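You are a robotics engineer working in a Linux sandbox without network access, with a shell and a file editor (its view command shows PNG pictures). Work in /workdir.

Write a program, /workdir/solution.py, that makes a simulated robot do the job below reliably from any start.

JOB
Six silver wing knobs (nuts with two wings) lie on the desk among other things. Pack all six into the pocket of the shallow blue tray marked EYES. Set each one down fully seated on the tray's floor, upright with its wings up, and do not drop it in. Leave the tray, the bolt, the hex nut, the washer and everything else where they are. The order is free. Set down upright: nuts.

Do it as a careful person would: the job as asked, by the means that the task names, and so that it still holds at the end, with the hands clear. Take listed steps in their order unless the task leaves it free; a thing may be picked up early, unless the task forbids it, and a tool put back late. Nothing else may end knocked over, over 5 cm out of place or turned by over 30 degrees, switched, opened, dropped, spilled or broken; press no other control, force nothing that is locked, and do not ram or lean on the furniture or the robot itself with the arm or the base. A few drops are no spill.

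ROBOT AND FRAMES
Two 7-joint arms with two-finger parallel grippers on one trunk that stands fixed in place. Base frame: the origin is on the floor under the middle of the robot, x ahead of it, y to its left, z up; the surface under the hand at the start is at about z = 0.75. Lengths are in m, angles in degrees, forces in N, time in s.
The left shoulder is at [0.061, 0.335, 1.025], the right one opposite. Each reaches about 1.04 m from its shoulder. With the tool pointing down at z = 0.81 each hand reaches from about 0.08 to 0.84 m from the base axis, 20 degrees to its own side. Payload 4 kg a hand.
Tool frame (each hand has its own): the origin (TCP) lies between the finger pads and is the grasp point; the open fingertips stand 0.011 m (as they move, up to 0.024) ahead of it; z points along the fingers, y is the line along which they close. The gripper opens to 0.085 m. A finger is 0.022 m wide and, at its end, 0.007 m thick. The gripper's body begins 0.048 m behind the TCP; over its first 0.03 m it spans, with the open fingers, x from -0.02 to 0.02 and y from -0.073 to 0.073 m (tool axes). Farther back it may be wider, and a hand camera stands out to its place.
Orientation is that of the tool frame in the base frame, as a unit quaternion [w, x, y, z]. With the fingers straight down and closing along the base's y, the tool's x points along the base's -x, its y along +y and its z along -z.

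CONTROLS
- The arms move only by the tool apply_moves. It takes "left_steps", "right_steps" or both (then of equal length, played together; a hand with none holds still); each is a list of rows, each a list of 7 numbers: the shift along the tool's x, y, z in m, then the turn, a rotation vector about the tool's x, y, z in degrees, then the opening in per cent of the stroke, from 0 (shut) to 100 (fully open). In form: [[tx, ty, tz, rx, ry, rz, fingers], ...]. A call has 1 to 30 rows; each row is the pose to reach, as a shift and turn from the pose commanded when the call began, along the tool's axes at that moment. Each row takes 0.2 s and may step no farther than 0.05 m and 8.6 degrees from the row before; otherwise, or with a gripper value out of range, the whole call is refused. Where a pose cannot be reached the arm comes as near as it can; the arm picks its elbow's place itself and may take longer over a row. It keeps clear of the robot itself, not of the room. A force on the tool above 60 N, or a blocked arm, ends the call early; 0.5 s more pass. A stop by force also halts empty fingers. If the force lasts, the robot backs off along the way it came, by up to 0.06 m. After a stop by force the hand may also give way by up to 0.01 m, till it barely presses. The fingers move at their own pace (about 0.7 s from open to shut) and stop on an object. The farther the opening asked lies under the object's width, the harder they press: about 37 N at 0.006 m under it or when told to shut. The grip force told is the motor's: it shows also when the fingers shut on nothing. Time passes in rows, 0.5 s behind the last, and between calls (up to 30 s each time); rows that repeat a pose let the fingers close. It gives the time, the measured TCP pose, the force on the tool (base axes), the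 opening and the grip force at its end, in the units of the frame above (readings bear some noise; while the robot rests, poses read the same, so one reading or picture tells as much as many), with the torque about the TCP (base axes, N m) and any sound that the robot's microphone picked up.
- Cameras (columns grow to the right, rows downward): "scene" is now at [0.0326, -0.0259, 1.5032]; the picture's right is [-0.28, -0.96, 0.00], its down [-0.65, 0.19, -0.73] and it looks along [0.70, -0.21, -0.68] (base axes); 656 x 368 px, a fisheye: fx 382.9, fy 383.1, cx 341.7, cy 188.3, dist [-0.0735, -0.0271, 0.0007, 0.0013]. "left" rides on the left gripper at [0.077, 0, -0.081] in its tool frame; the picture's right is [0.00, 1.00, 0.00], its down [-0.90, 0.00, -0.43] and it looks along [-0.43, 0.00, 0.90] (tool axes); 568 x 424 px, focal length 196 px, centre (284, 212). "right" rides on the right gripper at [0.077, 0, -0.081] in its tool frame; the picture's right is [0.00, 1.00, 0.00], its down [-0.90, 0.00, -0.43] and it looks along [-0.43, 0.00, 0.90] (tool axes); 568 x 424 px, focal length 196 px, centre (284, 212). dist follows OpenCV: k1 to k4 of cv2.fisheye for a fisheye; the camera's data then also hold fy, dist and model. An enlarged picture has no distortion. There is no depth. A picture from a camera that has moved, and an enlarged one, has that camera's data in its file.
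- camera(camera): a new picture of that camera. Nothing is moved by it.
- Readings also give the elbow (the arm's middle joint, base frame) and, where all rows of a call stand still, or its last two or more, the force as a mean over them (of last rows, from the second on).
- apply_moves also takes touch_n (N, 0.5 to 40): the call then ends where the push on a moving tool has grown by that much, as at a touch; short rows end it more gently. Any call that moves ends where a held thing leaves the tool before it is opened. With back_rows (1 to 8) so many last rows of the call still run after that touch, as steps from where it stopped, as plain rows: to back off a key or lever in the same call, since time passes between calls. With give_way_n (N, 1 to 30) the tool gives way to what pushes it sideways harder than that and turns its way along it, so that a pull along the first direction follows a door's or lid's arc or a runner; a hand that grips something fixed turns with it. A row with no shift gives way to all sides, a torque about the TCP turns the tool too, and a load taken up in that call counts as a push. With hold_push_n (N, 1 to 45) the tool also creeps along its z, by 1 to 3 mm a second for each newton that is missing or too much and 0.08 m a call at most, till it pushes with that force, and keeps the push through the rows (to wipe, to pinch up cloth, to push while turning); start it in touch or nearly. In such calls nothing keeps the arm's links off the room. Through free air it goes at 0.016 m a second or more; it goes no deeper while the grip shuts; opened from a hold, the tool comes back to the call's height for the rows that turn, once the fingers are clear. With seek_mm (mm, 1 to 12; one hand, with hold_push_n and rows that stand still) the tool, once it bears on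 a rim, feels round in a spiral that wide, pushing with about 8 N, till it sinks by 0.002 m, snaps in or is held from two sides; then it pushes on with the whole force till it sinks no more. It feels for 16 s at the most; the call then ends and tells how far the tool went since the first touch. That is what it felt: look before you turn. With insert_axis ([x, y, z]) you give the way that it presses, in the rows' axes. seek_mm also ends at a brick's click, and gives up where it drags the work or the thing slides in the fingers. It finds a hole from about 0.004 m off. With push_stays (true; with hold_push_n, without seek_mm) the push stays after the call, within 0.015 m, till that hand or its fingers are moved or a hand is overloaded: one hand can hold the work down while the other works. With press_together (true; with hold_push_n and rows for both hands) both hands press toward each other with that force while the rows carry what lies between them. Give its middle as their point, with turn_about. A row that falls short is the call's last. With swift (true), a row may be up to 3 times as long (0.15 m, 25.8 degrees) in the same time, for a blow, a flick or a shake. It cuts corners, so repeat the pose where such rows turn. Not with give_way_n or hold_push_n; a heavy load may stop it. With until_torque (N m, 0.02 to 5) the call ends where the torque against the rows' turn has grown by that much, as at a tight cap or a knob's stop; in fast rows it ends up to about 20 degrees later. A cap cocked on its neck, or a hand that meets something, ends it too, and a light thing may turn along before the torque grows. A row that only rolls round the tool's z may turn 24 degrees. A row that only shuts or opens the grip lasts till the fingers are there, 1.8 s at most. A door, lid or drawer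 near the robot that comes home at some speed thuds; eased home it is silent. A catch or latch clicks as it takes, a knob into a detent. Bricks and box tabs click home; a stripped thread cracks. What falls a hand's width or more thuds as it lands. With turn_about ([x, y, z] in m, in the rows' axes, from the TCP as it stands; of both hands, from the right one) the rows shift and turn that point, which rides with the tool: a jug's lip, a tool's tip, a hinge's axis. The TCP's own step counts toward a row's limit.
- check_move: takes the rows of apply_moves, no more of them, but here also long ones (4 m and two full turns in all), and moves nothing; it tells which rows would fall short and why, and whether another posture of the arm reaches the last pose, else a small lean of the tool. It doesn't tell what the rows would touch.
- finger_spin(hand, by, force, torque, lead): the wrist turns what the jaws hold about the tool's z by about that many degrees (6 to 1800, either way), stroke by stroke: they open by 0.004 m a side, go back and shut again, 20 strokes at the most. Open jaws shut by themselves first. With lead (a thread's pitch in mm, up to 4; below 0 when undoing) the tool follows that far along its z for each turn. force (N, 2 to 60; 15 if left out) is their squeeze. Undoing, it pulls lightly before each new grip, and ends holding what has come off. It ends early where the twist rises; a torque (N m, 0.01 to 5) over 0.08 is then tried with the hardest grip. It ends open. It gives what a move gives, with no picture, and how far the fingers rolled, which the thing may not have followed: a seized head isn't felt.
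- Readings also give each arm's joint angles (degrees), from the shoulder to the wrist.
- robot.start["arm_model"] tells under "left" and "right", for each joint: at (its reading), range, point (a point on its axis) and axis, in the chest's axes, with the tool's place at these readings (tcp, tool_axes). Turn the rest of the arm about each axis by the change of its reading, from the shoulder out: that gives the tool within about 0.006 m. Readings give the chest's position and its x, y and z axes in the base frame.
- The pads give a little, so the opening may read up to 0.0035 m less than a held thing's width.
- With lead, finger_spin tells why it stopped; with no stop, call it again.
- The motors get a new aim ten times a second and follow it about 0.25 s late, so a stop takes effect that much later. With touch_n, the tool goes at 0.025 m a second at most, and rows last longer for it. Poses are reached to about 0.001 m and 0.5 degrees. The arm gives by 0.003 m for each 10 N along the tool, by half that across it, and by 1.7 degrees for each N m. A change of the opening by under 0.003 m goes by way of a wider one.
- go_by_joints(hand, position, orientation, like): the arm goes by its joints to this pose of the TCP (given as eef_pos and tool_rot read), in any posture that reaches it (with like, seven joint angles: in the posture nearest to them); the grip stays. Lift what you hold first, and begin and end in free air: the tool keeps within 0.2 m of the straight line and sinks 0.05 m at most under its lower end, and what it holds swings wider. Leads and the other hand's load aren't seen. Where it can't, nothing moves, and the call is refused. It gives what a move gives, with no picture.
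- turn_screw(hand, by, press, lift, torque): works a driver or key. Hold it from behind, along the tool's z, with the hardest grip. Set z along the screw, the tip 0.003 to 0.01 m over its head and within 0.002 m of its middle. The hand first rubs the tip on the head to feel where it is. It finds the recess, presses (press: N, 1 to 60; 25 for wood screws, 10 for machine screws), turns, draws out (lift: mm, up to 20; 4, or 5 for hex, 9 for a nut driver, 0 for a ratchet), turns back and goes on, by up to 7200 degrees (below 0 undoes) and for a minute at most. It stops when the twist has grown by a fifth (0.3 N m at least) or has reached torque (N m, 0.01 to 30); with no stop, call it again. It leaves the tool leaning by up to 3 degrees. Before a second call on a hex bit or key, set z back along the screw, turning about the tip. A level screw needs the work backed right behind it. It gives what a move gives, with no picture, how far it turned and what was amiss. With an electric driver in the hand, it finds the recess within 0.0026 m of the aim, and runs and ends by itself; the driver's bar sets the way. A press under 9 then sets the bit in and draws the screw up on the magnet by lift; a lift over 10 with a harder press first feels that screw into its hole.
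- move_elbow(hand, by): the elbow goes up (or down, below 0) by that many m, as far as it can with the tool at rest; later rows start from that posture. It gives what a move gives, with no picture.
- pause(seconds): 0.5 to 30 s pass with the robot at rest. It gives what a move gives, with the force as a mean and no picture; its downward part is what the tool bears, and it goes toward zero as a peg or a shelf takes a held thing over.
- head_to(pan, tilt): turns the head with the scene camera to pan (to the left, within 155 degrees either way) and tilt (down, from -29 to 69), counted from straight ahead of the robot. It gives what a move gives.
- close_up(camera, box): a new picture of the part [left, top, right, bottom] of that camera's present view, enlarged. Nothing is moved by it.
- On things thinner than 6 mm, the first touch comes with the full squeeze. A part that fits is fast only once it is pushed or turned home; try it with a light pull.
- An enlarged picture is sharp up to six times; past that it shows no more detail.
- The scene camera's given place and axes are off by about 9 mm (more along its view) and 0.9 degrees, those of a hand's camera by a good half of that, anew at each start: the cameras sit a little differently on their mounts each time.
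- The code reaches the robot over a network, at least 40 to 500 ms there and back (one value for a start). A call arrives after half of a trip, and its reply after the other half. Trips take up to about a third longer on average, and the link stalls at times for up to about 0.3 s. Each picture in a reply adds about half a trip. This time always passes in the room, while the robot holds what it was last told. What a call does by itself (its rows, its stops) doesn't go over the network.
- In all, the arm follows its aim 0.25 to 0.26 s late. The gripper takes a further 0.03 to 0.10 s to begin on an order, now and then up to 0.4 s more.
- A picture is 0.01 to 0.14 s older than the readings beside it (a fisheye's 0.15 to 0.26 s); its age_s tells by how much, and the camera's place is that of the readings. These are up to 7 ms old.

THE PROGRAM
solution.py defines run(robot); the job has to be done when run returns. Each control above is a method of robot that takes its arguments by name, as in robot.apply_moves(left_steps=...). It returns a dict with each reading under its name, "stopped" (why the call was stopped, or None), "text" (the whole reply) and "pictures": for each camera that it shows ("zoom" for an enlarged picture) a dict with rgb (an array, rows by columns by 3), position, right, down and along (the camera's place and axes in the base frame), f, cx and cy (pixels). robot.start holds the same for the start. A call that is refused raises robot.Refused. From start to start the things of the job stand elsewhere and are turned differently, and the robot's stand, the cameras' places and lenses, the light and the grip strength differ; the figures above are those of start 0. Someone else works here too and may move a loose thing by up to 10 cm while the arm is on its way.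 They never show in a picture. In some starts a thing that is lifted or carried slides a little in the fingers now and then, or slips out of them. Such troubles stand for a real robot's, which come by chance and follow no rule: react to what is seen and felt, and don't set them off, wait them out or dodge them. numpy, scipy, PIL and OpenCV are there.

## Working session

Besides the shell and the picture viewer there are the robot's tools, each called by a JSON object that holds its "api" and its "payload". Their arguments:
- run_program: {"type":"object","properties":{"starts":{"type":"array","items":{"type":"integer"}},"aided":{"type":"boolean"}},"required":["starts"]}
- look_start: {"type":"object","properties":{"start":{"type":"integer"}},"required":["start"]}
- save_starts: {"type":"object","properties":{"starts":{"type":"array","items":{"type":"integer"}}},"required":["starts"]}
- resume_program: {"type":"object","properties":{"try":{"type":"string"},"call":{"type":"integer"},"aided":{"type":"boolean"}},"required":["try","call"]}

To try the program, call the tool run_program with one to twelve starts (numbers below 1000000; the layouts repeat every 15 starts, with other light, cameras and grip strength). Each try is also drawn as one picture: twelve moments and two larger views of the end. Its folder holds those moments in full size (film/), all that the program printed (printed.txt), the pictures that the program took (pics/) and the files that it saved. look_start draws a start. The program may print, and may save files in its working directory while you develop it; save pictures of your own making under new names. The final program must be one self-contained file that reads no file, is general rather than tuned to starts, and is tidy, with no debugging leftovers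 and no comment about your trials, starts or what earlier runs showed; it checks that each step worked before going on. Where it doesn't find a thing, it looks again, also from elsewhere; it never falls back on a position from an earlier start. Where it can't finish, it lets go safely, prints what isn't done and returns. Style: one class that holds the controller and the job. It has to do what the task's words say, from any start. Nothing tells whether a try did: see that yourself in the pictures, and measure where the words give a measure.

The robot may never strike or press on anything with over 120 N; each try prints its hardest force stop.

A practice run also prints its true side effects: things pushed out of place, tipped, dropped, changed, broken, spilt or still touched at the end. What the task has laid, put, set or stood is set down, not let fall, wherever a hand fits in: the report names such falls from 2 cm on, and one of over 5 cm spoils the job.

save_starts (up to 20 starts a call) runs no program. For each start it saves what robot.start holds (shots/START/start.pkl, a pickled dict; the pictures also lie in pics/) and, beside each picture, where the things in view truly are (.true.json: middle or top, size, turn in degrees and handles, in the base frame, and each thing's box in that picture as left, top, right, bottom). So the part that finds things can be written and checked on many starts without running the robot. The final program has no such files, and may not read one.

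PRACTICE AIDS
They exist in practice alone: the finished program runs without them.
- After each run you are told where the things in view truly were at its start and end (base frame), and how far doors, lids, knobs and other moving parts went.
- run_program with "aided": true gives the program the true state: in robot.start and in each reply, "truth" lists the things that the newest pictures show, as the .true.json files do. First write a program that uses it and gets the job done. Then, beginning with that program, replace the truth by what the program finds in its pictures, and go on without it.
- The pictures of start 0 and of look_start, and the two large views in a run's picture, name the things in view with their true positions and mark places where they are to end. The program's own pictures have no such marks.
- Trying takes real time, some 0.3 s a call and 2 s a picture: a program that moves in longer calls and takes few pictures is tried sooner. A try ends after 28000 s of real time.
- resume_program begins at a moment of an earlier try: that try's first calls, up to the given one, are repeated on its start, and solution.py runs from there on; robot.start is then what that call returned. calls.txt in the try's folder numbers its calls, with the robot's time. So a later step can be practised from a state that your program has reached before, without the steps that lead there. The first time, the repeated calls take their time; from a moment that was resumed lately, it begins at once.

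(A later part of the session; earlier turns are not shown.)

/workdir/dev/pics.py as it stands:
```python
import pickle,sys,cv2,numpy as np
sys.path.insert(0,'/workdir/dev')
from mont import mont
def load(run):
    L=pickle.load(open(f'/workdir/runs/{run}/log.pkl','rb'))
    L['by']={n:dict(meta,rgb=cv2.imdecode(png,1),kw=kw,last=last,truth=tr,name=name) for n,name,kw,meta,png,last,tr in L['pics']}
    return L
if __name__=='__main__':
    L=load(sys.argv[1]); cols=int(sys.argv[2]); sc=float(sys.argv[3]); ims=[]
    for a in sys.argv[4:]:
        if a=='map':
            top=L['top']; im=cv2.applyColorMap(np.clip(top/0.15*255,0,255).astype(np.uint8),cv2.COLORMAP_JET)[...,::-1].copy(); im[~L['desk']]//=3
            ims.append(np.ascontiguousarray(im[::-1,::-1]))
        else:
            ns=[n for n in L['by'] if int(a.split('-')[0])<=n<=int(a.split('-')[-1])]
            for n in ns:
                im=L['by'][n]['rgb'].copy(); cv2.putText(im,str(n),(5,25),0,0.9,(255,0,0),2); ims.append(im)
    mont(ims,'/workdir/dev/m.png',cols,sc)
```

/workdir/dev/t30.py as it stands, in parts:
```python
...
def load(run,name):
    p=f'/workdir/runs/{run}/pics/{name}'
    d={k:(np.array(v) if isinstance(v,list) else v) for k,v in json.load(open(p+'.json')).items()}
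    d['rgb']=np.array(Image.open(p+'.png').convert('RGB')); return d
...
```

```bash
cd /workdir; cp dev/final_v4.py solution.py; grep -h "set down" runs/02[678]_*/dbg.txt | awk '{print $3,$4}' | sort | uniq -c | sort -k2 -g | tr '\n' ';'
```

```text
      1 -0.0011 True;      4 -0.0009 True;      4 -0.0008 True;      3 -0.0007 True;      1 -0.0006 True;      2 -0.0005 True;      9 -0.0004 True;      7 -0.0003 True;      6 -0.0002 True;      6 -0.0001 True;      2 0.0 True;      3 -0.0 True;      7 0.0001 True;      3 0.0002 True;      5 0.0003 True;      4 0.0004 True;     11 0.0005 True;      6 0.0006 True;      2 0.0007 True;      4 0.0008 True;      4 0.0009 True;      4 0.001 True;      2 0.0011 True;      4 0.0012 True;      1 0.0013 True;      1 0.0014 True;      1 0.0015 True;
```

```bash
cd /workdir; cmp solution.py dev/final_v4.py && cmp solution.py runs/029_start144/solution.py && echo "solution.py is the tested final program"; for s in 136 137 139; do echo $s; ls runs/029_start$s/pics | grep png | grep -v zoom | sed 's/.png//' | head -14 | tr '\n' ' '; echo; done
```

```text
solution.py is the tested final program
136
000_left 000_right 000_scene 013_left 026_left 033_left 052_right 061_right 065_right 068_right 079_right 090_right 094_right 106_right 
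137
000_left 000_right 000_scene 011_left 025_left 036_left 043_right 046_right 048_right 051_right 063_right 074_right 078_right 090_right 
139
000_left 000_right 000_scene 011_left 026_left 038_left 055_right 069_right 073_right 076_right 088_right 095_right 106_right 115_right 
```

```bash
cd /workdir/dev; python - <<'E'
import cv2,numpy as np
def sheet(items,out,cols=3):
    ims=[]
    for run,n in items:
        im=cv2.imread(f'/workdir/runs/029_start{run}/pics/{n}_right.png'); cv2.putText(im,f'{run}/{n}',(5,25),0,0.8,(0,0,255),2); ims.append(im)
    cv2.imwrite(out,np.vstack([np.hstack(ims[i:i+cols]) for i in range(0,len(ims),cols)]))
sheet([(136,'094'),(136,'106'),(137,'078'),(137,'090'),(139,'076'),(139,'088')],'m.png',2)
E
```

```text
(no output)
```

View /workdir/dev/m.png

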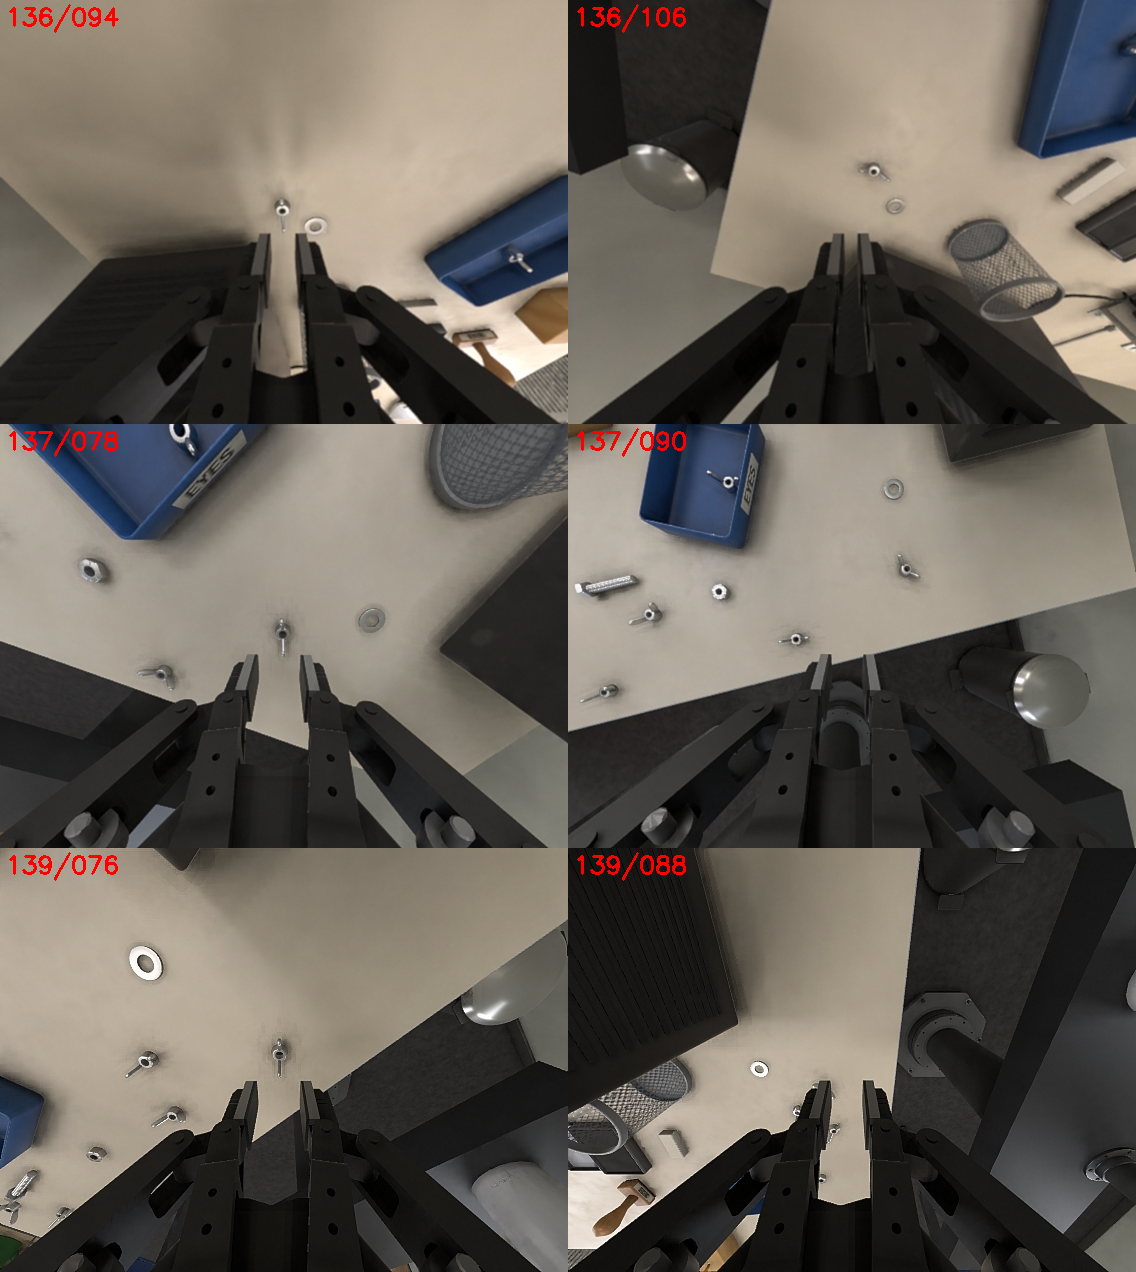

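```bash
cd /workdir/dev; python - <<'E'
import json,numpy as np
for run,n,uv in [(136,'094',(282,210)),(136,'106',(874-568,171)),(137,'078',(282,633-424)),(137,'090',(906-568,569-424)),(139,'076',(279,1054-848)),(139,'088',(816-568,1090-848))]:
    p={k:np.array(v) for k,v in json.load(open(f'/workdir/runs/029_start{run}/pics/{n}_right.json')).items()}
    r=p['f']*p['along']+(uv[0]-p['cx'])*p['right']+(uv[1]-p['cy'])*p['down']
    print(run,n,np.round(p['position']+r*(0.759-p['position'][2])/r[2],3))
E
```

```text
136 094 [ 0.475 -0.342  0.759]
136 106 [ 0.452 -0.276  0.759]
137 078 [ 0.566 -0.185  0.759]
137 090 [ 0.513 -0.245  0.759]
139 076 [ 0.442 -0.235  0.759]
139 088 [ 0.485 -0.186  0.759]
```

{"api": "run_program", "payload": {"starts": [146,147,148,149,150,151,152,153,154,155,156,157]}}

```text
start 146: the program ran to its end; ended at 475 s after 250 calls; force stops 0; side effects: none; picture: runs/031_start146/film.png
truly, at the start (base frame, m): wing nut middle [0.442, 0.038, 0.76], turned 4.0 degrees; eye tray middle [0.596, -0.114, 0.766], turned 165.0 degrees; wing nut middle [0.602, 0.164, 0.76], turned -47.0 degrees; wing nut middle [0.653, 0.012, 0.76], turned 61.0 degrees; wing nut middle [0.435, -0.086, 0.76], turned 109.0 degrees; wing nut middle [0.508, -0.405, 0.76], turned 83.0 degrees; wing nut middle [0.595, -0.274, 0.76], turned 55.0 degrees; bolt middle [0.53, 0.05, 0.759], turned -90.0 degrees; vision computer power button middle [0.563, -0.498, 0.977], slid to -0.0 (shut 0.0, open 0.002); brass screw eye middle [0.75, 0.16, 0.804], turned -90.0 degrees; brass screw eye middle [0.75, 0.1, 0.804], turned -90.0 degrees; washer middle [0.56, -0.31, 0.751], turned -90.0 degrees; brass screw eye middle [0.75, 0.04, 0.804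], turned -90.0 degrees; test block middle [0.75, 0.1, 0.772], turned -90.0 degrees; nut middle [0.49, -0.075, 0.754], turned -90.0 degrees; pen pot middle [0.7, -0.3, 0.799], turned -90.0 degrees
truly, at the end (base frame, m): wing nut middle [0.626, -0.146, 0.764], turned -110.0 degrees; eye tray middle [0.597, -0.114, 0.766], turned 165.0 degrees; wing nut middle [0.638, -0.104, 0.764], turned -105.0 degrees; wing nut middle [0.604, -0.093, 0.764], turned -105.0 degrees; wing nut middle [0.556, -0.127, 0.764], turned 75.0 degrees; wing nut middle [0.568, -0.083, 0.764], turned 75.0 degrees; wing nut middle [0.595, -0.141, 0.764], turned 95.0 degrees; capture button middle [0.375, 0.58, 0.784], slid to -0.0 (shut 0.0, open 0.002); washer middle [0.56, -0.31, 0.751], turned -90.0 degrees; vision computer middle [0.752, -0.46, 0.934], turned -90.0 degrees; pen pot middle [0.7, -0.3, 0.799], turned -90.0 degrees
truly, parts that move: vision computer power button slides from 0 (shut) to 2 (open) mm: -0 at the start, -0 to -0 on the way, -0 at the end; capture button slides from 0 (shut) to 2 (open) mm: -0 at the start, -0 to -0 on the way, -0 at the end
Looking again, as the fingers did not close on the nut as they should
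All six wing nuts stand upright in the tray.

start 147: the program ran to its end; ended at 435 s after 220 calls; force stops 0; side effects: none; picture: runs/031_start147/film.png
truly, at the start (base frame, m): wing nut middle [0.51, 0.278, 0.76], turned 54.0 degrees; eye tray middle [0.691, 0.084, 0.766], turned 100.0 degrees; wing nut middle [0.71, 0.243, 0.76], turned 3.0 degrees; wing nut middle [0.472, 0.104, 0.76], turned 123.0 degrees; wing nut middle [0.521, -0.217, 0.76], turned -48.0 degrees; wing nut middle [0.511, -0.027, 0.76], turned 147.0 degrees; wing nut middle [0.562, -0.326, 0.76], turned 140.0 degrees; vision computer power button middle [0.613, -0.398, 0.977], slid to -0.0 (shut 0.0, open 0.002); bolt middle [0.58, 0.15, 0.759], turned -90.0 degrees; washer middle [0.61, -0.21, 0.751], turned -90.0 degrees; nut middle [0.54, 0.025, 0.754], turned -90.0 degrees; pen pot middle [0.75, -0.2, 0.799], turned -90.0 degrees; vision computer middle [0.802, -0.36, 0.934], turned -90.0 degrees; brass screw eye middle [0.8, 0.2, 0.804], turned -90.0 degrees; brass screw eye middle [0.8, 0.26, 0.804], turned -90.0 degrees; brass screw eye middle [0.8, 0.14, 0.804], turned -90.0 degrees
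truly, at the end (base frame, m): wing nut middle [0.706, 0.122, 0.764], turned 9.0 degrees; eye tray middle [0.691, 0.083, 0.766], turned 100.0 degrees; wing nut middle [0.711, 0.087, 0.764], turned 10.0 degrees; wing nut middle [0.664, 0.116, 0.764], turned -170.0 degrees; wing nut middle [0.675, 0.043, 0.764], turned 9.0 degrees; wing nut middle [0.721, 0.05, 0.764], turned -170.0 degrees; wing nut middle [0.669, 0.079, 0.764], turned 179.0 degrees; capture button middle [0.425, 0.68, 0.784], slid to -0.0 (shut 0.0, open 0.002); vision computer middle [0.802, -0.36, 0.934], turned -90.0 degrees; bolt middle [0.58, 0.15, 0.759], turned -90.0 degrees
truly, parts that move: vision computer power button slides from 0 (shut) to 2 (open) mm: -0 at the start, -0 to -0 on the way, -0 at the end; capture button slides from 0 (shut) to 2 (open) mm: -0 at the start, -0 to -0 on the way, -0 at the end
Looking again, as the fingers did not close on the nut as they should
All six wing nuts stand upright in the tray.

start 148: the program ran to its end; ended at 347 s after 185 calls; force stops 0; side effects: none; picture: runs/031_start148/film.png
truly, at the start (base frame, m): wing nut middle [0.604, 0.234, 0.76], turned 70.0 degrees; eye tray middle [0.695, 0.015, 0.766], turned 89.0 degrees; wing nut middle [0.522, 0.175, 0.76], turned -117.0 degrees; wing nut middle [0.482, 0.013, 0.76], turned -118.0 degrees; wing nut middle [0.45, -0.256, 0.76], turned -149.0 degrees; wing nut middle [0.55, -0.341, 0.76], turned 103.0 degrees; wing nut middle [0.583, -0.098, 0.76], turned -103.0 degrees; nut middle [0.54, 0.025, 0.754], turned -90.0 degrees; bolt middle [0.58, 0.15, 0.759], turned -90.0 degrees; washer middle [0.61, -0.21, 0.751], turned -90.0 degrees; vision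 computer middle [0.802, -0.36, 0.934], turned -90.0 degrees; pen pot middle [0.75, -0.2, 0.799], turned -90.0 degrees; brass screw eye middle [0.8, 0.14, 0.804], turned -90.0 degrees; brass screw eye middle [0.8, 0.2, 0.804], turned -90.0 degrees; brass screw eye middle [0.8, 0.26, 0.804], turned -90.0 degrees; eraser middle [0.78, -0.07, 0.756], turned -90.0 degrees
truly, at the end (base frame, m): wing nut middle [0.675, 0.052, 0.764], turned -1.0 degrees; eye tray middle [0.695, 0.015, 0.766], turned 89.0 degrees; wing nut middle [0.719, 0.052, 0.764], turned 178.0 degrees; wing nut middle [0.716, -0.023, 0.764], turned -1.0 degrees; wing nut middle [0.671, -0.022, 0.764], turned 178.0 degrees; wing nut middle [0.717, 0.013, 0.764], turned 166.0 degrees; wing nut middle [0.673, 0.016, 0.764], turned -2.0 degrees; capture button middle [0.425, 0.68, 0.784], slid to -0.0 (shut 0.0, open 0.002); washer middle [0.61, -0.21, 0.751], turned -90.0 degrees; bolt middle [0.58, 0.15, 0.759], turned -90.0 degrees; vision computer middle [0.802, -0.36, 0.934], turned -90.0 degrees
truly, parts that move: capture button slides from 0 (shut) to 2 (open) mm: -0 at the start, -0 to -0 on the way, -0 at the end; vision computer power button slides from 0 (shut) to 2 (open) mm: -0 at the start, -0 to -0 on the way, -0 at the end
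All six wing nuts stand upright in the tray.

start 149: the program ran to its end; ended at 362 s after 194 calls; force stops 0; side effects: none; picture: runs/031_start149/film.png
truly, at the start (base frame, m): wing nut middle [0.597, -0.12, 0.76], turned -113.0 degrees; eye tray middle [0.69, -0.089, 0.766], turned -101.0 degrees; wing nut middle [0.699, 0.077, 0.76], turned -6.0 degrees; wing nut middle [0.498, -0.036, 0.76], turned 131.0 degrees; wing nut middle [0.45, -0.352, 0.76], turned 133.0 degrees; wing nut middle [0.536, -0.161, 0.76], turned 142.0 degrees; wing nut middle [0.487, -0.218, 0.76], turned -145.0 degrees; bolt middle [0.58, 0.05, 0.759], turned -90.0 degrees; nut middle [0.54, -0.075, 0.754], turned -90.0 degrees; brass screw eye middle [0.8, 0.1, 0.804], turned -90.0 degrees; brass screw eye middle [0.8, 0.04, 0.804], turned -90.0 degrees; brass screw eye middle [0.8, 0.16, 0.804], turned -90.0 degrees; test block middle [0.8, 0.1, 0.772], turned -90.0 degrees; washer middle [0.61, -0.31, 0.751], turned -90.0 degrees; vision computer middle [0.802, -0.46, 0.934], turned -90.0 degrees; pen pot middle [0.75, -0.3, 0.799], turned -90.0 degrees
truly, at the end (base frame, m): wing nut middle [0.676, -0.048, 0.764], turned 170.0 degrees; eye tray middle [0.69, -0.089, 0.766], turned -101.0 degrees; wing nut middle [0.709, -0.093, 0.764], turned -22.0 degrees; wing nut middle [0.719, -0.057, 0.764], turned 169.0 degrees; wing nut middle [0.67, -0.085, 0.764], turned 169.0 degrees; wing nut middle [0.662, -0.122, 0.764], turned 169.0 degrees; wing nut middle [0.704, -0.131, 0.764], turned 169.0 degrees; capture button middle [0.425, 0.58, 0.784], slid to -0.0 (shut 0.0, open 0.002); washer middle [0.61, -0.31, 0.751], turned -90.0 degrees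; vision computer middle [0.802, -0.46, 0.934], turned -90.0 degrees
truly, parts that move: capture button slides from 0 (shut) to 2 (open) mm: -0 at the start, -0 to -0 on the way, -0 at the end; vision computer power button slides from 0 (shut) to 2 (open) mm: -0 at the start, -0 to -0 on the way, -0 at the end
Looking again, as the fingers did not close on the nut as they should
All six wing nuts stand upright in the tray.

start 150: the program ran to its end; ended at 394 s after 215 calls; force stops 0; side effects: none; picture: runs/031_start150/film.png
truly, at the start (base frame, m): wing nut middle [0.624, 0.194, 0.76], turned 164.0 degrees; eye tray middle [0.619, -0.095, 0.766], turned -69.0 degrees; wing nut middle [0.663, 0.066, 0.76], turned 85.0 degrees; wing nut middle [0.405, -0.022, 0.76], turned -81.0 degrees; wing nut middle [0.511, -0.149, 0.76], turned -78.0 degrees; wing nut middle [0.45, -0.289, 0.76], turned 108.0 degrees; wing nut middle [0.42, -0.342, 0.76], turned 64.0 degrees; bolt middle [0.53, 0.1, 0.759], turned -90.0 degrees; nut middle [0.49, -0.025, 0.754], turned -90.0 degrees; brass screw eye middle [0.75, 0.09, 0.804], turned -90.0 degrees; brass screw eye middle [0.75, 0.15, 0.804], turned -90.0 degrees; brass screw eye middle [0.75, 0.21, 0.804], turned -90.0 degrees; test block middle [0.75, 0.15, 0.772], turned -90.0 degrees; washer middle [0.56, -0.26, 0.751], turned -90.0 degrees; vision computer middle [0.752, -0.41, 0.934], turned -90.0 degrees; eraser middle [0.73, -0.12, 0.756], turned -90.0 degrees
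truly, at the end (base frame, m): wing nut middle [0.654, -0.121, 0.764], turned -168.0 degrees; eye tray middle [0.62, -0.096, 0.766], turned -69.0 degrees; wing nut middle [0.6, -0.104, 0.764], turned 22.0 degrees; wing nut middle [0.585, -0.07, 0.764], turned -158.0 degrees; wing nut middle [0.628, -0.054, 0.764], turned -159.0 degrees; wing nut middle [0.613, -0.139, 0.764], turned -158.0 degrees; wing nut middle [0.639, -0.089, 0.764], turned 21.0 degrees; capture button middle [0.375, 0.63, 0.784], slid to -0.0 (shut 0.0, open 0.002); vision computer middle [0.752, -0.41, 0.934], turned -90.0 degrees; pen pot middle [0.7, -0.25, 0.799], turned -90.0 degrees
truly, parts that move: vision computer power button slides from 0 (shut) to 2 (open) mm: -0 at the start, -0 to -0 on the way, -0 at the end; capture button slides from 0 (shut) to 2 (open) mm: -0 at the start, -0 to -0 on the way, -0 at the end
All six wing nuts stand upright in the tray.

start 151: the program ran to its end; ended at 451 s after 221 calls; force stops 0; side effects: none; picture: runs/031_start151/film.png
truly, at the start (base frame, m): wing nut middle [0.37, 0.141, 0.76], turned 119.0 degrees; eye tray middle [0.559, -0.104, 0.766], turned 136.0 degrees; wing nut middle [0.6, 0.119, 0.76], turned 9.0 degrees; wing nut middle [0.408, 0.037, 0.76], turned 12.0 degrees; wing nut middle [0.481, -0.341, 0.76], turned -4.0 degrees; wing nut middle [0.379, -0.076, 0.76], turned -59.0 degrees; wing nut middle [0.403, -0.342, 0.76], turned -108.0 degrees; vision computer power button middle [0.513, -0.498, 0.977], slid to -0.0 (shut 0.0, open 0.002); washer middle [0.51, -0.31, 0.751], turned -90.0 degrees; pen pot middle [0.65, -0.3, 0.799], turned -90.0 degrees; vision computer middle [0.702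, -0.46, 0.934], turned -90.0 degrees; bolt middle [0.48, 0.05, 0.759], turned -90.0 degrees; eraser middle [0.68, -0.17, 0.756], turned -90.0 degrees; nut middle [0.44, -0.075, 0.754], turned -90.0 degrees; brass screw eye middle [0.7, 0.04, 0.804], turned -90.0 degrees; brass screw eye middle [0.7, 0.1, 0.804], turned -90.0 degrees
truly, at the end (base frame, m): wing nut middle [0.548, -0.063, 0.764], turned 46.0 degrees; eye tray middle [0.559, -0.104, 0.766], turned 136.0 degrees; wing nut middle [0.57, -0.147, 0.764], turned -134.0 degrees; wing nut middle [0.601, -0.114, 0.764], turned 46.0 degrees; wing nut middle [0.58, -0.333, 0.76], turned 9.0 degrees; wing nut middle [0.543, -0.12, 0.764], turned 46.0 degrees; vision computer power button middle [0.513, -0.498, 0.977], slid to -0.0 (shut 0.0, open 0.002); capture button middle [0.325, 0.58, 0.784], slid to -0.0 (shut 0.0, open 0.002); washer middle [0.51, -0.31, 0.751], turned -90.0 degrees; vision computer middle [0.702, -0.46, 0.934], turned -90.0 degrees; pen pot middle [0.65, -0.3, 0.799], turned -90.0 degrees; peg stand middle [0.544, 0.846, 0.792], turned -76.0 degrees
truly, parts that move: vision computer power button slides from 0 (shut) to 2 (open) mm: -0 at the start, -0 to -0 on the way, -0 at the end; capture button slides from 0 (shut) to 2 (open) mm: -0 at the start, -0 to -0 on the way, -0 at the end
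Looking again, as the fingers did not close on the nut as they should
Looking again, as no grip and place suit a nut
Looking again, as no grip and place suit a nut
Looking again, as no grip and place suit a nut
Looking again, as no grip and place suit a nut
Looking again, as no grip and place suit a nut
Looking again, as no grip and place suit a nut
Not done: 1 of the six wing nuts do not stand upright in the tray.

start 152: the program ran to its end; ended at 293 s after 168 calls; force stops 0; side effects: none; picture: runs/031_start152/film.png
truly, at the start (base frame, m): wing nut middle [0.646, 0.203, 0.76], turned 125.0 degrees; eye tray middle [0.667, -0.051, 0.766], turned -26.0 degrees; wing nut middle [0.534, 0.063, 0.76], turned 118.0 degrees; wing nut middle [0.562, -0.191, 0.76], turned 30.0 degrees; wing nut middle [0.457, 0.141, 0.76], turned -76.0 degrees; wing nut middle [0.462, -0.1, 0.76], turned 84.0 degrees; wing nut middle [0.493, -0.383, 0.76], turned -13.0 degrees; washer middle [0.61, -0.26, 0.751], turned -90.0 degrees; bolt middle [0.58, 0.1, 0.759], turned -90.0 degrees; vision computer middle [0.802, -0.41, 0.934], turned -90.0 degrees; pen pot middle [0.75, -0.25, 0.799], turned -90.0 degrees; nut middle [0.54, -0.025, 0.754], turned -90.0 degrees; brass screw eye middle [0.8, 0.15, 0.804], turned -90.0 degrees; brass screw eye middle [0.8, 0.21, 0.804], turned -90.0 degrees; brass screw eye middle [0.8, 0.09, 0.804], turned -90.0 degrees; test block middle [0.8, 0.15, 0.772], turned -90.0 degrees
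truly, at the end (base frame, m): wing nut middle [0.643, -0.016, 0.764], turned 64.0 degrees; eye tray middle [0.667, -0.051, 0.766], turned -26.0 degrees; wing nut middle [0.711, -0.046, 0.764], turned 64.0 degrees; wing nut middle [0.658, -0.071, 0.764], turned 64.0 degrees; wing nut middle [0.691, -0.087, 0.764], turned -117.0 degrees; wing nut middle [0.625, -0.054, 0.764], turned 64.0 degrees; wing nut middle [0.675, -0.028, 0.764], turned 63.0 degrees; capture button middle [0.425, 0.63, 0.784], slid to -0.0 (shut 0.0, open 0.002); vision computer middle [0.802, -0.41, 0.934], turned -90.0 degrees
truly, parts that move: capture button slides from 0 (shut) to 2 (open) mm: -0 at the start, -0 to -0 on the way, -0 at the end; vision computer power button slides from 0 (shut) to 2 (open) mm: -0 at the start, -0 to -0 on the way, -0 at the end
All six wing nuts stand upright in the tray.

start 153: the program ran to its end; ended at 293 s after 169 calls; force stops 0; side effects: none; picture: runs/031_start153/film.png
truly, at the start (base frame, m): wing nut middle [0.514, 0.166, 0.76], turned 28.0 degrees; eye tray middle [0.584, -0.04, 0.766], turned 99.0 degrees; wing nut middle [0.426, 0.219, 0.76], turned 146.0 degrees; wing nut middle [0.416, 0.018, 0.76], turned -88.0 degrees; wing nut middle [0.385, -0.064, 0.76], turned 125.0 degrees; wing nut middle [0.559, -0.199, 0.76], turned 7.0 degrees; wing nut middle [0.406, -0.303, 0.76], turned 100.0 degrees; vision computer power button middle [0.513, -0.448, 0.977], slid to -0.0 (shut 0.0, open 0.002); bolt middle [0.48, 0.1, 0.759], turned -90.0 degrees; brass screw eye middle [0.7, 0.21, 0.804], turned -90.0 degrees; brass screw eye middle [0.7, 0.15, 0.804], turned -90.0 degrees; brass screw eye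 middle [0.7, 0.09, 0.804], turned -90.0 degrees; test block middle [0.7, 0.15, 0.772], turned -90.0 degrees; vision computer middle [0.702, -0.41, 0.934], turned -90.0 degrees; washer middle [0.51, -0.26, 0.751], turned -90.0 degrees; nut middle [0.44, -0.025, 0.754], turned -90.0 degrees
truly, at the end (base frame, m): wing nut middle [0.601, 0.0, 0.764], turned 8.0 degrees; eye tray middle [0.584, -0.04, 0.766], turned 99.0 degrees; wing nut middle [0.606, -0.036, 0.764], turned -171.0 degrees; wing nut middle [0.612, -0.073, 0.764], turned -171.0 degrees; wing nut middle [0.569, -0.08, 0.764], turned 8.0 degrees; wing nut middle [0.557, -0.007, 0.764], turned 10.0 degrees; wing nut middle [0.564, -0.043, 0.764], turned -171.0 degrees; capture button middle [0.325, 0.63, 0.784], slid to -0.0 (shut 0.0, open 0.002); vision computer middle [0.702, -0.41, 0.934], turned -90.0 degrees; pen pot middle [0.65, -0.25, 0.799], turned -90.0 degrees
truly, parts that move: vision computer power button slides from 0 (shut) to 2 (open) mm: -0 at the start, -0 to -0 on the way, -0 at the end; capture button slides from 0 (shut) to 2 (open) mm: -0 at the start, -0 to -0 on the way, -0 at the end
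All six wing nuts stand upright in the tray.

start 154: the program ran to its end; ended at 314 s after 181 calls; force stops 0; side effects: none; picture: runs/031_start154/film.png
truly, at the start (base frame, m): wing nut middle [0.466, 0.191, 0.76], turned 86.0 degrees; eye tray middle [0.626, 0.041, 0.766], turned -171.0 degrees; wing nut middle [0.524, 0.231, 0.76], turned -16.0 degrees; wing nut middle [0.437, 0.131, 0.76], turned -154.0 degrees; wing nut middle [0.515, -0.138, 0.76], turned -98.0 degrees; wing nut middle [0.436, -0.234, 0.76], turned -43.0 degrees; wing nut middle [0.461, -0.1, 0.76], turned 59.0 degrees; washer middle [0.56, -0.21, 0.751], turned -90.0 degrees; pen pot middle [0.7, -0.2, 0.799], turned -90.0 degrees; nut middle [0.49, 0.025, 0.754], turned -90.0 degrees; bolt middle [0.53, 0.15, 0.759], turned -90.0 degrees; eraser middle [0.73, -0.07, 0.756], turned -90.0 degrees; vision computer middle [0.752, -0.36, 0.934], turned -90.0 degrees; brass screw eye middle [0.75, 0.2, 0.804], turned -90.0 degrees; brass screw eye middle [0.75, 0.26, 0.804], turned -90.0 degrees; brass screw eye middle [0.75, 0.14, 0.804], turned -90.0 degrees
truly, at the end (base frame, m): wing nut middle [0.667, 0.025, 0.764], turned 99.0 degrees; eye tray middle [0.626, 0.041, 0.766], turned -171.0 degrees; wing nut middle [0.66, 0.068, 0.764], turned -81.0 degrees; wing nut middle [0.623, 0.064, 0.764], turned 111.0 degrees; wing nut middle [0.592, 0.015, 0.764], turned -81.0 degrees; wing nut middle [0.63, 0.017, 0.764], turned -82.0 degrees; wing nut middle [0.586, 0.058, 0.764], turned 99.0 degrees; capture button middle [0.375, 0.68, 0.784], slid to -0.0 (shut 0.0, open 0.002); vision computer middle [0.752, -0.36, 0.934], turned -90.0 degrees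; bolt middle [0.53, 0.15, 0.759], turned -90.0 degrees
truly, parts that move: vision computer power button slides from 0 (shut) to 2 (open) mm: -0 at the start, -0 to -0 on the way, -0 at the end; capture button slides from 0 (shut) to 2 (open) mm: -0 at the start, -0 to -0 on the way, -0 at the end
Looking again, as a nut is no longer where it was seen
All six wing nuts stand upright in the tray.

start 155: the program ran to its end; ended at 352 s after 199 calls; force stops 0; side effects: none; picture: runs/031_start155/film.png
truly, at the start (base frame, m): wing nut middle [0.591, 0.084, 0.76], turned 5.0 degrees; eye tray middle [0.545, -0.175, 0.766], turned -172.0 degrees; wing nut middle [0.478, 0.021, 0.76], turned -177.0 degrees; wing nut middle [0.414, -0.01, 0.76], turned 62.0 degrees; wing nut middle [0.607, 0.003, 0.76], turned -29.0 degrees; wing nut middle [0.621, -0.339, 0.76], turned -53.0 degrees; wing nut middle [0.51, -0.291, 0.76], turned 21.0 degrees; washer middle [0.56, -0.31, 0.751], turned -90.0 degrees; vision computer middle [0.752, -0.46, 0.934], turned -90.0 degrees; bolt middle [0.53, 0.05, 0.759], turned -90.0 degrees; pen pot middle [0.7, -0.3, 0.799], turned -90.0 degrees; brass screw eye middle [0.75, 0.16, 0.804], turned -90.0 degrees; brass screw eye middle [0.75, 0.1, 0.804], turned -90.0 degrees; brass screw eye middle [0.75, 0.04, 0.804], turned -90.0 degrees; test block middle [0.75, 0.1, 0.772], turned -90.0 degrees; nut middle [0.49, -0.075, 0.754], turned -90.0 degrees
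truly, at the end (base frame, m): wing nut middle [0.542, -0.153, 0.764], turned -58.0 degrees; eye tray middle [0.545, -0.175, 0.766], turned -172.0 degrees; wing nut middle [0.512, -0.201, 0.764], turned 98.0 degrees; wing nut middle [0.578, -0.149, 0.764], turned 98.0 degrees; wing nut middle [0.505, -0.158, 0.764], turned -82.0 degrees; wing nut middle [0.547, -0.192, 0.764], turned -82.0 degrees; wing nut middle [0.584, -0.192, 0.764], turned 98.0 degrees; capture button middle [0.375, 0.58, 0.784], slid to -0.0 (shut 0.0, open 0.002); washer middle [0.56, -0.31, 0.751], turned -90.0 degrees; vision computer middle [0.752, -0.46, 0.934], turned -90.0 degrees; pen pot middle [0.7, -0.3, 0.799], turned -90.0 degrees
truly, parts that move: capture button slides from 0 (shut) to 2 (open) mm: -0 at the start, -0 to -0 on the way, -0 at the end; vision computer power button slides from 0 (shut) to 2 (open) mm: -0 at the start, -0 to -0 on the way, -0 at the end
All six wing nuts stand upright in the tray.

start 156: the program ran to its end; ended at 313 s after 179 calls; force stops 0; side effects: none; picture: runs/031_start156/film.png
truly, at the start (base frame, m): wing nut middle [0.571, 0.198, 0.76], turned 143.0 degrees; eye tray middle [0.59, -0.08, 0.766], turned -90.0 degrees; wing nut middle [0.438, -0.017, 0.76], turned -117.0 degrees; wing nut middle [0.483, -0.036, 0.76], turned -141.0 degrees; wing nut middle [0.414, -0.074, 0.76], turned 57.0 degrees; wing nut middle [0.547, -0.208, 0.76], turned 81.0 degrees; wing nut middle [0.427, -0.404, 0.76], turned -174.0 degrees; bolt middle [0.53, 0.05, 0.759], turned -90.0 degrees; washer middle [0.56, -0.31, 0.751], turned -90.0 degrees; nut middle [0.49, -0.075, 0.754], turned -90.0 degrees; pen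 pot middle [0.7, -0.3, 0.799], turned -90.0 degrees; vision computer middle [0.752, -0.46, 0.934], turned -90.0 degrees; eraser middle [0.73, -0.17, 0.756], turned -90.0 degrees; brass screw eye middle [0.75, 0.04, 0.804], turned -90.0 degrees; brass screw eye middle [0.75, 0.1, 0.804], turned -90.0 degrees; brass screw eye middle [0.75, 0.16, 0.804], turned -90.0 degrees
truly, at the end (base frame, m): wing nut middle [0.567, -0.043, 0.764], turned 180.0 degrees; eye tray middle [0.59, -0.08, 0.766], turned -90.0 degrees; wing nut middle [0.612, -0.043, 0.764], turned -180.0 degrees; wing nut middle [0.568, -0.119, 0.764], turned 167.0 degrees; wing nut middle [0.613, -0.117, 0.764], turned 0.0 degrees; wing nut middle [0.567, -0.08, 0.764], turned 0.0 degrees; wing nut middle [0.613, -0.081, 0.764], turned 179.0 degrees; capture button middle [0.375, 0.58, 0.784], slid to -0.0 (shut 0.0, open 0.002); washer middle [0.56, -0.31, 0.751], turned -90.0 degrees; vision computer middle [0.752, -0.46, 0.934], turned -90.0 degrees; pen pot middle [0.7, -0.3, 0.799], turned -90.0 degrees
truly, parts that move: capture button slides from 0 (shut) to 2 (open) mm: -0 at the start, -0 to -0 on the way, -0 at the end; vision computer power button slides from 0 (shut) to 2 (open) mm: -0 at the start, -0 to -0 on the way, -0 at the end
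All six wing nuts stand upright in the tray.

start 157: the program ran to its end; ended at 334 s after 198 calls; force stops 0; side effects: none; picture: runs/031_start157/film.png
truly, at the start (base frame, m): wing nut middle [0.519, 0.221, 0.76], turned -165.0 degrees; eye tray middle [0.602, 0.045, 0.766], turned 1.0 degrees; wing nut middle [0.616, 0.158, 0.76], turned -65.0 degrees; wing nut middle [0.455, -0.091, 0.76], turned -92.0 degrees; wing nut middle [0.483, 0.064, 0.76], turned 33.0 degrees; wing nut middle [0.404, -0.162, 0.76], turned 88.0 degrees; wing nut middle [0.604, -0.129, 0.76], turned 2.0 degrees; vision computer power button middle [0.563, -0.398, 0.977], slid to -0.0 (shut 0.0, open 0.002); bolt middle [0.53, 0.15, 0.759], turned -90.0 degrees; nut middle [0.49, 0.025, 0.754], turned -90.0 degrees; brass screw eye middle [0.75, 0.2, 0.804], turned -90.0 degrees; brass screw eye middle [0.75, 0.14, 0.804], turned -90.0 degrees; washer middle [0.56, -0.21, 0.751], turned -90.0 degrees; brass screw eye middle [0.75, 0.26, 0.804], turned -90.0 degrees; vision computer middle [0.752, -0.36, 0.934], turned -90.0 degrees; test block middle [0.75, 0.2, 0.772], turned -90.0 degrees
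truly, at the end (base frame, m): wing nut middle [0.6, 0.067, 0.764], turned -88.0 degrees; eye tray middle [0.602, 0.045, 0.766], turned 1.0 degrees; wing nut middle [0.564, 0.02, 0.764], turned -88.0 degrees; wing nut middle [0.636, 0.067, 0.764], turned -88.0 degrees; wing nut middle [0.639, 0.024, 0.764], turned 92.0 degrees; wing nut middle [0.604, 0.023, 0.764], turned 91.0 degrees; wing nut middle [0.563, 0.065, 0.764], turned 92.0 degrees; capture button middle [0.375, 0.68, 0.784], slid to -0.0 (shut 0.0, open 0.002); vision computer middle [0.752, -0.36, 0.934], turned -90.0 degrees; bolt middle [0.53, 0.15, 0.759], turned -90.0 degrees
truly, parts that move: vision computer power button slides from 0 (shut) to 2 (open) mm: -0 at the start, -0 to -0 on the way, -0 at the end; capture button slides from 0 (shut) to 2 (open) mm: -0 at the start, -0 to -0 on the way, -0 at the end
Looking again, as the fingers did not close on the nut as they should
All six wing nuts stand upright in the tray.
```

```bash
cd /workdir/dev; cat mc.py | head -70; cat maps.py | head -40; ls ../runs/031_start151/pics | grep png | grep -v zoom | sed 's/.png//' | tr '\n' ' '
```

```text
from remap import *
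import sys
from multiprocessing import Pool
J=pickle.load(open(sys.argv[1],'rb'))
st=pickle.load(open('/workdir/shots/0/start.pkl','rb'))
box=lambda p,lo,hi: np.linalg.norm(np.maximum(np.maximum(np.array(lo)-p,p-np.array(hi)),0))
def work(run):
    v,o=J[run]; job=NutPacker(types.SimpleNamespace(start=st)); vars(job).update(v); job.nuts=[]; job.troubles=[]
    rng=np.random.default_rng(int(run[-2:])); out=[]; total=0
    while len(out)<int(sys.argv[2]):
        p=rng.uniform((0.395,-0.395),(0.665,0.25)); q=(p+o-job.tray[:2])@turn('z',job.tray[2])[:2,:2]
        d=[box(p,(0.5645,-0.495),(0.94,-0.325)),box(p,(0.66,-0.29),(0.74,-0.21)),box(p,(0.715,0.05),(0.785,0.25)),box(q,-TRAY_HALF,TRAY_HALF),apart(p,(0.56,-0.26))-0.008,apart(p,(0.49,-0.025))-0.008,apart(p,(0.53,0.1))-0.025]
        if min(d)<0.032: continue
        total+=1
        if min(d[:3])>0.085 and min(d[3:])>0.04: continue
        nut=dict(centre=np.r_[p+o,0.7596],yaw=rng.uniform(0,180),rest='upright',floor=0.75,moves=0); job.nuts=[nut]; job.target=nut
        best={}
        for g in grips(nut):
            if g['cost']>best.get(g['hold'][-4:],9): continue
            c=min(job.best_pick(h,g,0)[0] for h in SIDES); best[g['hold'][-4:]]=min(c,best.get(g['hold'][-4:],9))
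        out.append((run[-2:],p,nut['yaw'],best))
    return out,total
with Pool(2) as P: R=P.map(work,list(J),1)
total=sum(r[1] for r in R); R=sum((r[0] for r in R),[])
C=np.array([[b[k] for k in('hub','tips','wing')] for *_,b in R])
print('nuts',total,'hard',len(R),'no hub',(C[:,0]>4).sum(),'no hub/tips',(C[:,:2].min(1)>4).sum(),'none',(C.min(1)>4).sum())
print([(r[0],np.round(r[1],3).tolist(),round(r[2])) for r,c in zip(R,C) if c.min()>4])
import sys; sys.path.insert(0,'/workdir/dev')
from pics import *
ims=[]
for run in sys.argv[2:]:
    L=load(run); top=L['top']; im=cv2.applyColorMap(np.clip(top/0.2*255,0,255).astype(np.uint8),cv2.COLORMAP_JET)[...,::-1].copy(); im[~L['desk']]//=3
    for n in L['nuts']:
        c=(n['centre'][:2]-(0.15,-0.7))/0.002; d=9.5*np.array([np.cos(np.radians(n['yaw'])),np.sin(np.radians(n['yaw']))])
        cv2.line(im,tuple((c-d)[::-1].astype(int).tolist()),tuple((c+d)[::-1].astype(int).tolist()),(255,255,255) if n['rest']=='upright' else (255,0,255),2)
    im=np.ascontiguousarray(im[::-1,::-1][40:430,60:590]); cv2.putText(im,run,(5,380),0,0.6,(255,255,255),1); ims.append(im)
mont(ims,'/workdir/dev/m.png',int(sys.argv[1]),1)
000_left 000_right 000_scene 017_left 033_left 042_left 058_right 075_right 079_right 083_right 095_right 102_right 112_right 125_right 129_right 133_right 138_right 141_right 151_right 160_right 163_right 173_right 184_right 188_right 199_right 208_right 212_right 221_right 231_right 235_right 243_right 247_right 252_right 256_right 
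```

```bash
cd /workdir/dev; python - <<'E'
import cv2,numpy as np,glob,json
ims=[]
for f in sorted(glob.glob('/workdir/runs/031_start151/pics/*_right.png')):
    p={k:np.array(v) for k,v in json.load(open(f[:-3]+'json')).items()}
    d=np.array([0.58,-0.333,0.76])-p['position']
    if np.linalg.norm(d)<0.3 and d@p['along']>0.85*np.linalg.norm(d):
        im=cv2.imread(f); cv2.putText(im,f[-13:-4],(5,25),0,0.8,(0,0,255),2); ims.append(im)
print(len(ims)); cv2.imwrite('m.png',np.hstack(ims[:1]+ims[-1:]))
E
```

```text
8
```

View /workdir/dev/m.png

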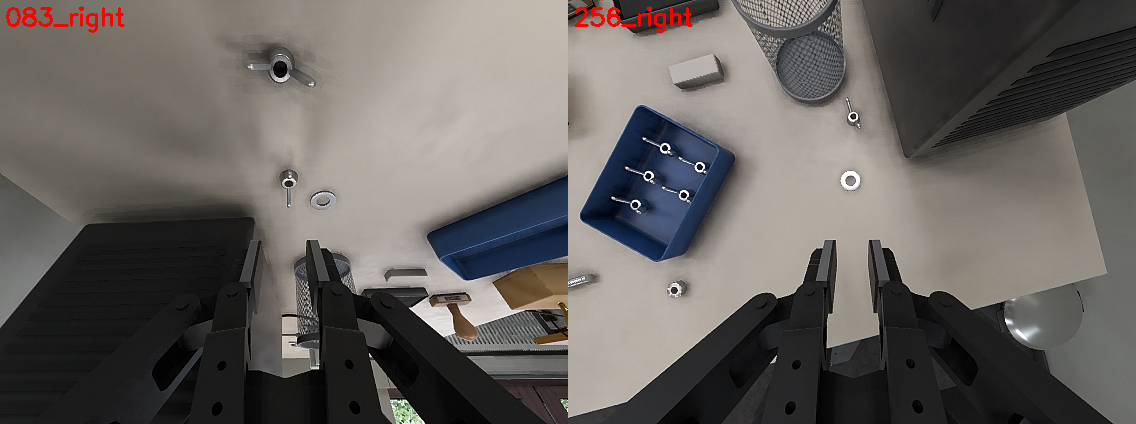

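```bash
cd /workdir/dev; cat remap.py; cat off.py | head -30; ls -la *.pkl | awk '{print $5,$9}' | tr '\n' ';'; ls -d ../runs/02[3-7]_* | xargs -n1 basename | tr '\n' ' '
```

```text
from off import *
import builtins,re,os
builtins.DBG=lambda *a:None
OFF={0:(0,0),1:(-.05,-.05),2:(.05,0),3:(-.05,0),4:(0,.05),5:(0,-.05),6:(0,-.05),7:(0,.05),8:(0,0),9:(0,.05),10:(.15,.05),11:(0,-.05),12:(.05,.05),13:(.05,.05),14:(.05,-.05)}
def remap(run,upto=None):
    """job with the map as it would be after the survey (or call upto)"""
    L=load(run); job0,_,n0=job_from(L,0); upto=upto or n0
    job=job_from(L,0)[0]; job.top=np.full(GRID,LEVELS[-1],np.float32); job.nuts=[]; job.target=None
    st=job.robot.start
    for n,p in L['by'].items():
        if n>upto: break
        if p['kw']['camera']=='scene':
            job.robot=types.SimpleNamespace(start=st,head_to=lambda **k: job.readings,close_up=lambda **k: dict(pictures=dict(zoom=p))); job.look_with_head()
        elif p['name']=='camera':
            h=p['kw']['camera']; job.robot=types.SimpleNamespace(start=st,camera=lambda **k: dict(pictures={h:p})); job.look(h)
    job.nuts=[n for n in job0.nuts if n['rest']=='upright']; job.field=None
    o=np.array(OFF[int(run.split('start')[1])%15])
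    return job,o
def true_top(o):
    X,Y=np.moveaxis(CORNER+CELL*np.stack(np.mgrid[:GRID[0],:GRID[1]],-1)-o,-1,0)
    return dict(tower=((X>=0.5645)&(X<0.9)&(Y<=-0.325)&(Y>-0.495))*0.368,pot=(np.hypot(X-0.7,Y+0.25)<0.04)*0.098,block=((abs(X-0.75)<0.035)&(abs(Y-0.15)<0.1))*0.045)
if __name__=='__main__':
    from t12 import crop
    from mont import mont
    ims=[];J={}
    for run in sys.argv[1:]:
        job,o=remap(run); full=remap(run,9999)[0]; out=[]
        for name,t in true_top(o).items():
            inside=room(t>0)
            out.append('%s %.0f/%.0f'%(name,*(1000*(inside*(j.top<t-0.012)).max() for j in (job,full))))
        print(run,*out)
        ims.append(crop(job,dict(centre=np.r_[o+(0.62,-0.29),0]),run))
        J[run]=({k:v for k,v in vars(job).items() if k not in('robot','field','views')},o)
    pickle.dump(J,open('maps.pkl','wb')); mont(ims,'m.png',5,1)
import sys,pickle,zlib,time,types
sys.path.insert(0,'/workdir/dev')
import numpy as np, builtins
np.set_printoptions(suppress=True,linewidth=200)
builtins.DBG=lambda *a: print(*a)
builtins.DBG_STATE=lambda *a: None
import core
from core import *
from pics import load
def job_from(L,k=None):
    st=pickle.load(open('/workdir/shots/0/start.pkl','rb'))
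    job=NutPacker(types.SimpleNamespace(start=st))
    if k is None:
        job.top,job.desk,job.tray,job.nuts=L['top'],L['desk'],L['tray'],L['nuts']; job.working='right'
        for n in job.nuts: n.setdefault('staged',False)
        return job
    v,r,nut,n=pickle.loads(zlib.decompress(L['states'][k])); vars(job).update(v); job.readings=r
    return job,nut,n
79784 F015.pkl;56594 F_s8.pkl;17354737 cal_true.pkl;56648828 fits.pkl;147263 fits015.pkl;332613336 hard.pkl;272592639 hard2.pkl;14378719 j114.pkl;16409041 maps.pkl;14917333 maps_shadow.pkl;1641060 poses.pkl;264083753 spots_data.pkl;1965925 t21.pkl;62933 t47.pkl;023_start0 023_start3 023_start6 023_start8 024_start1 024_start10 024_start5 024_start7 025_start10 025_start2 025_start4 025_start5 026_start115 026_start116 026_start117 026_start118 026_start119 026_start120 026_start121 026_start122 026_start123 026_start124 026_start125 026_start126 027_start115 027_start118 027_start125 027_start133 
```

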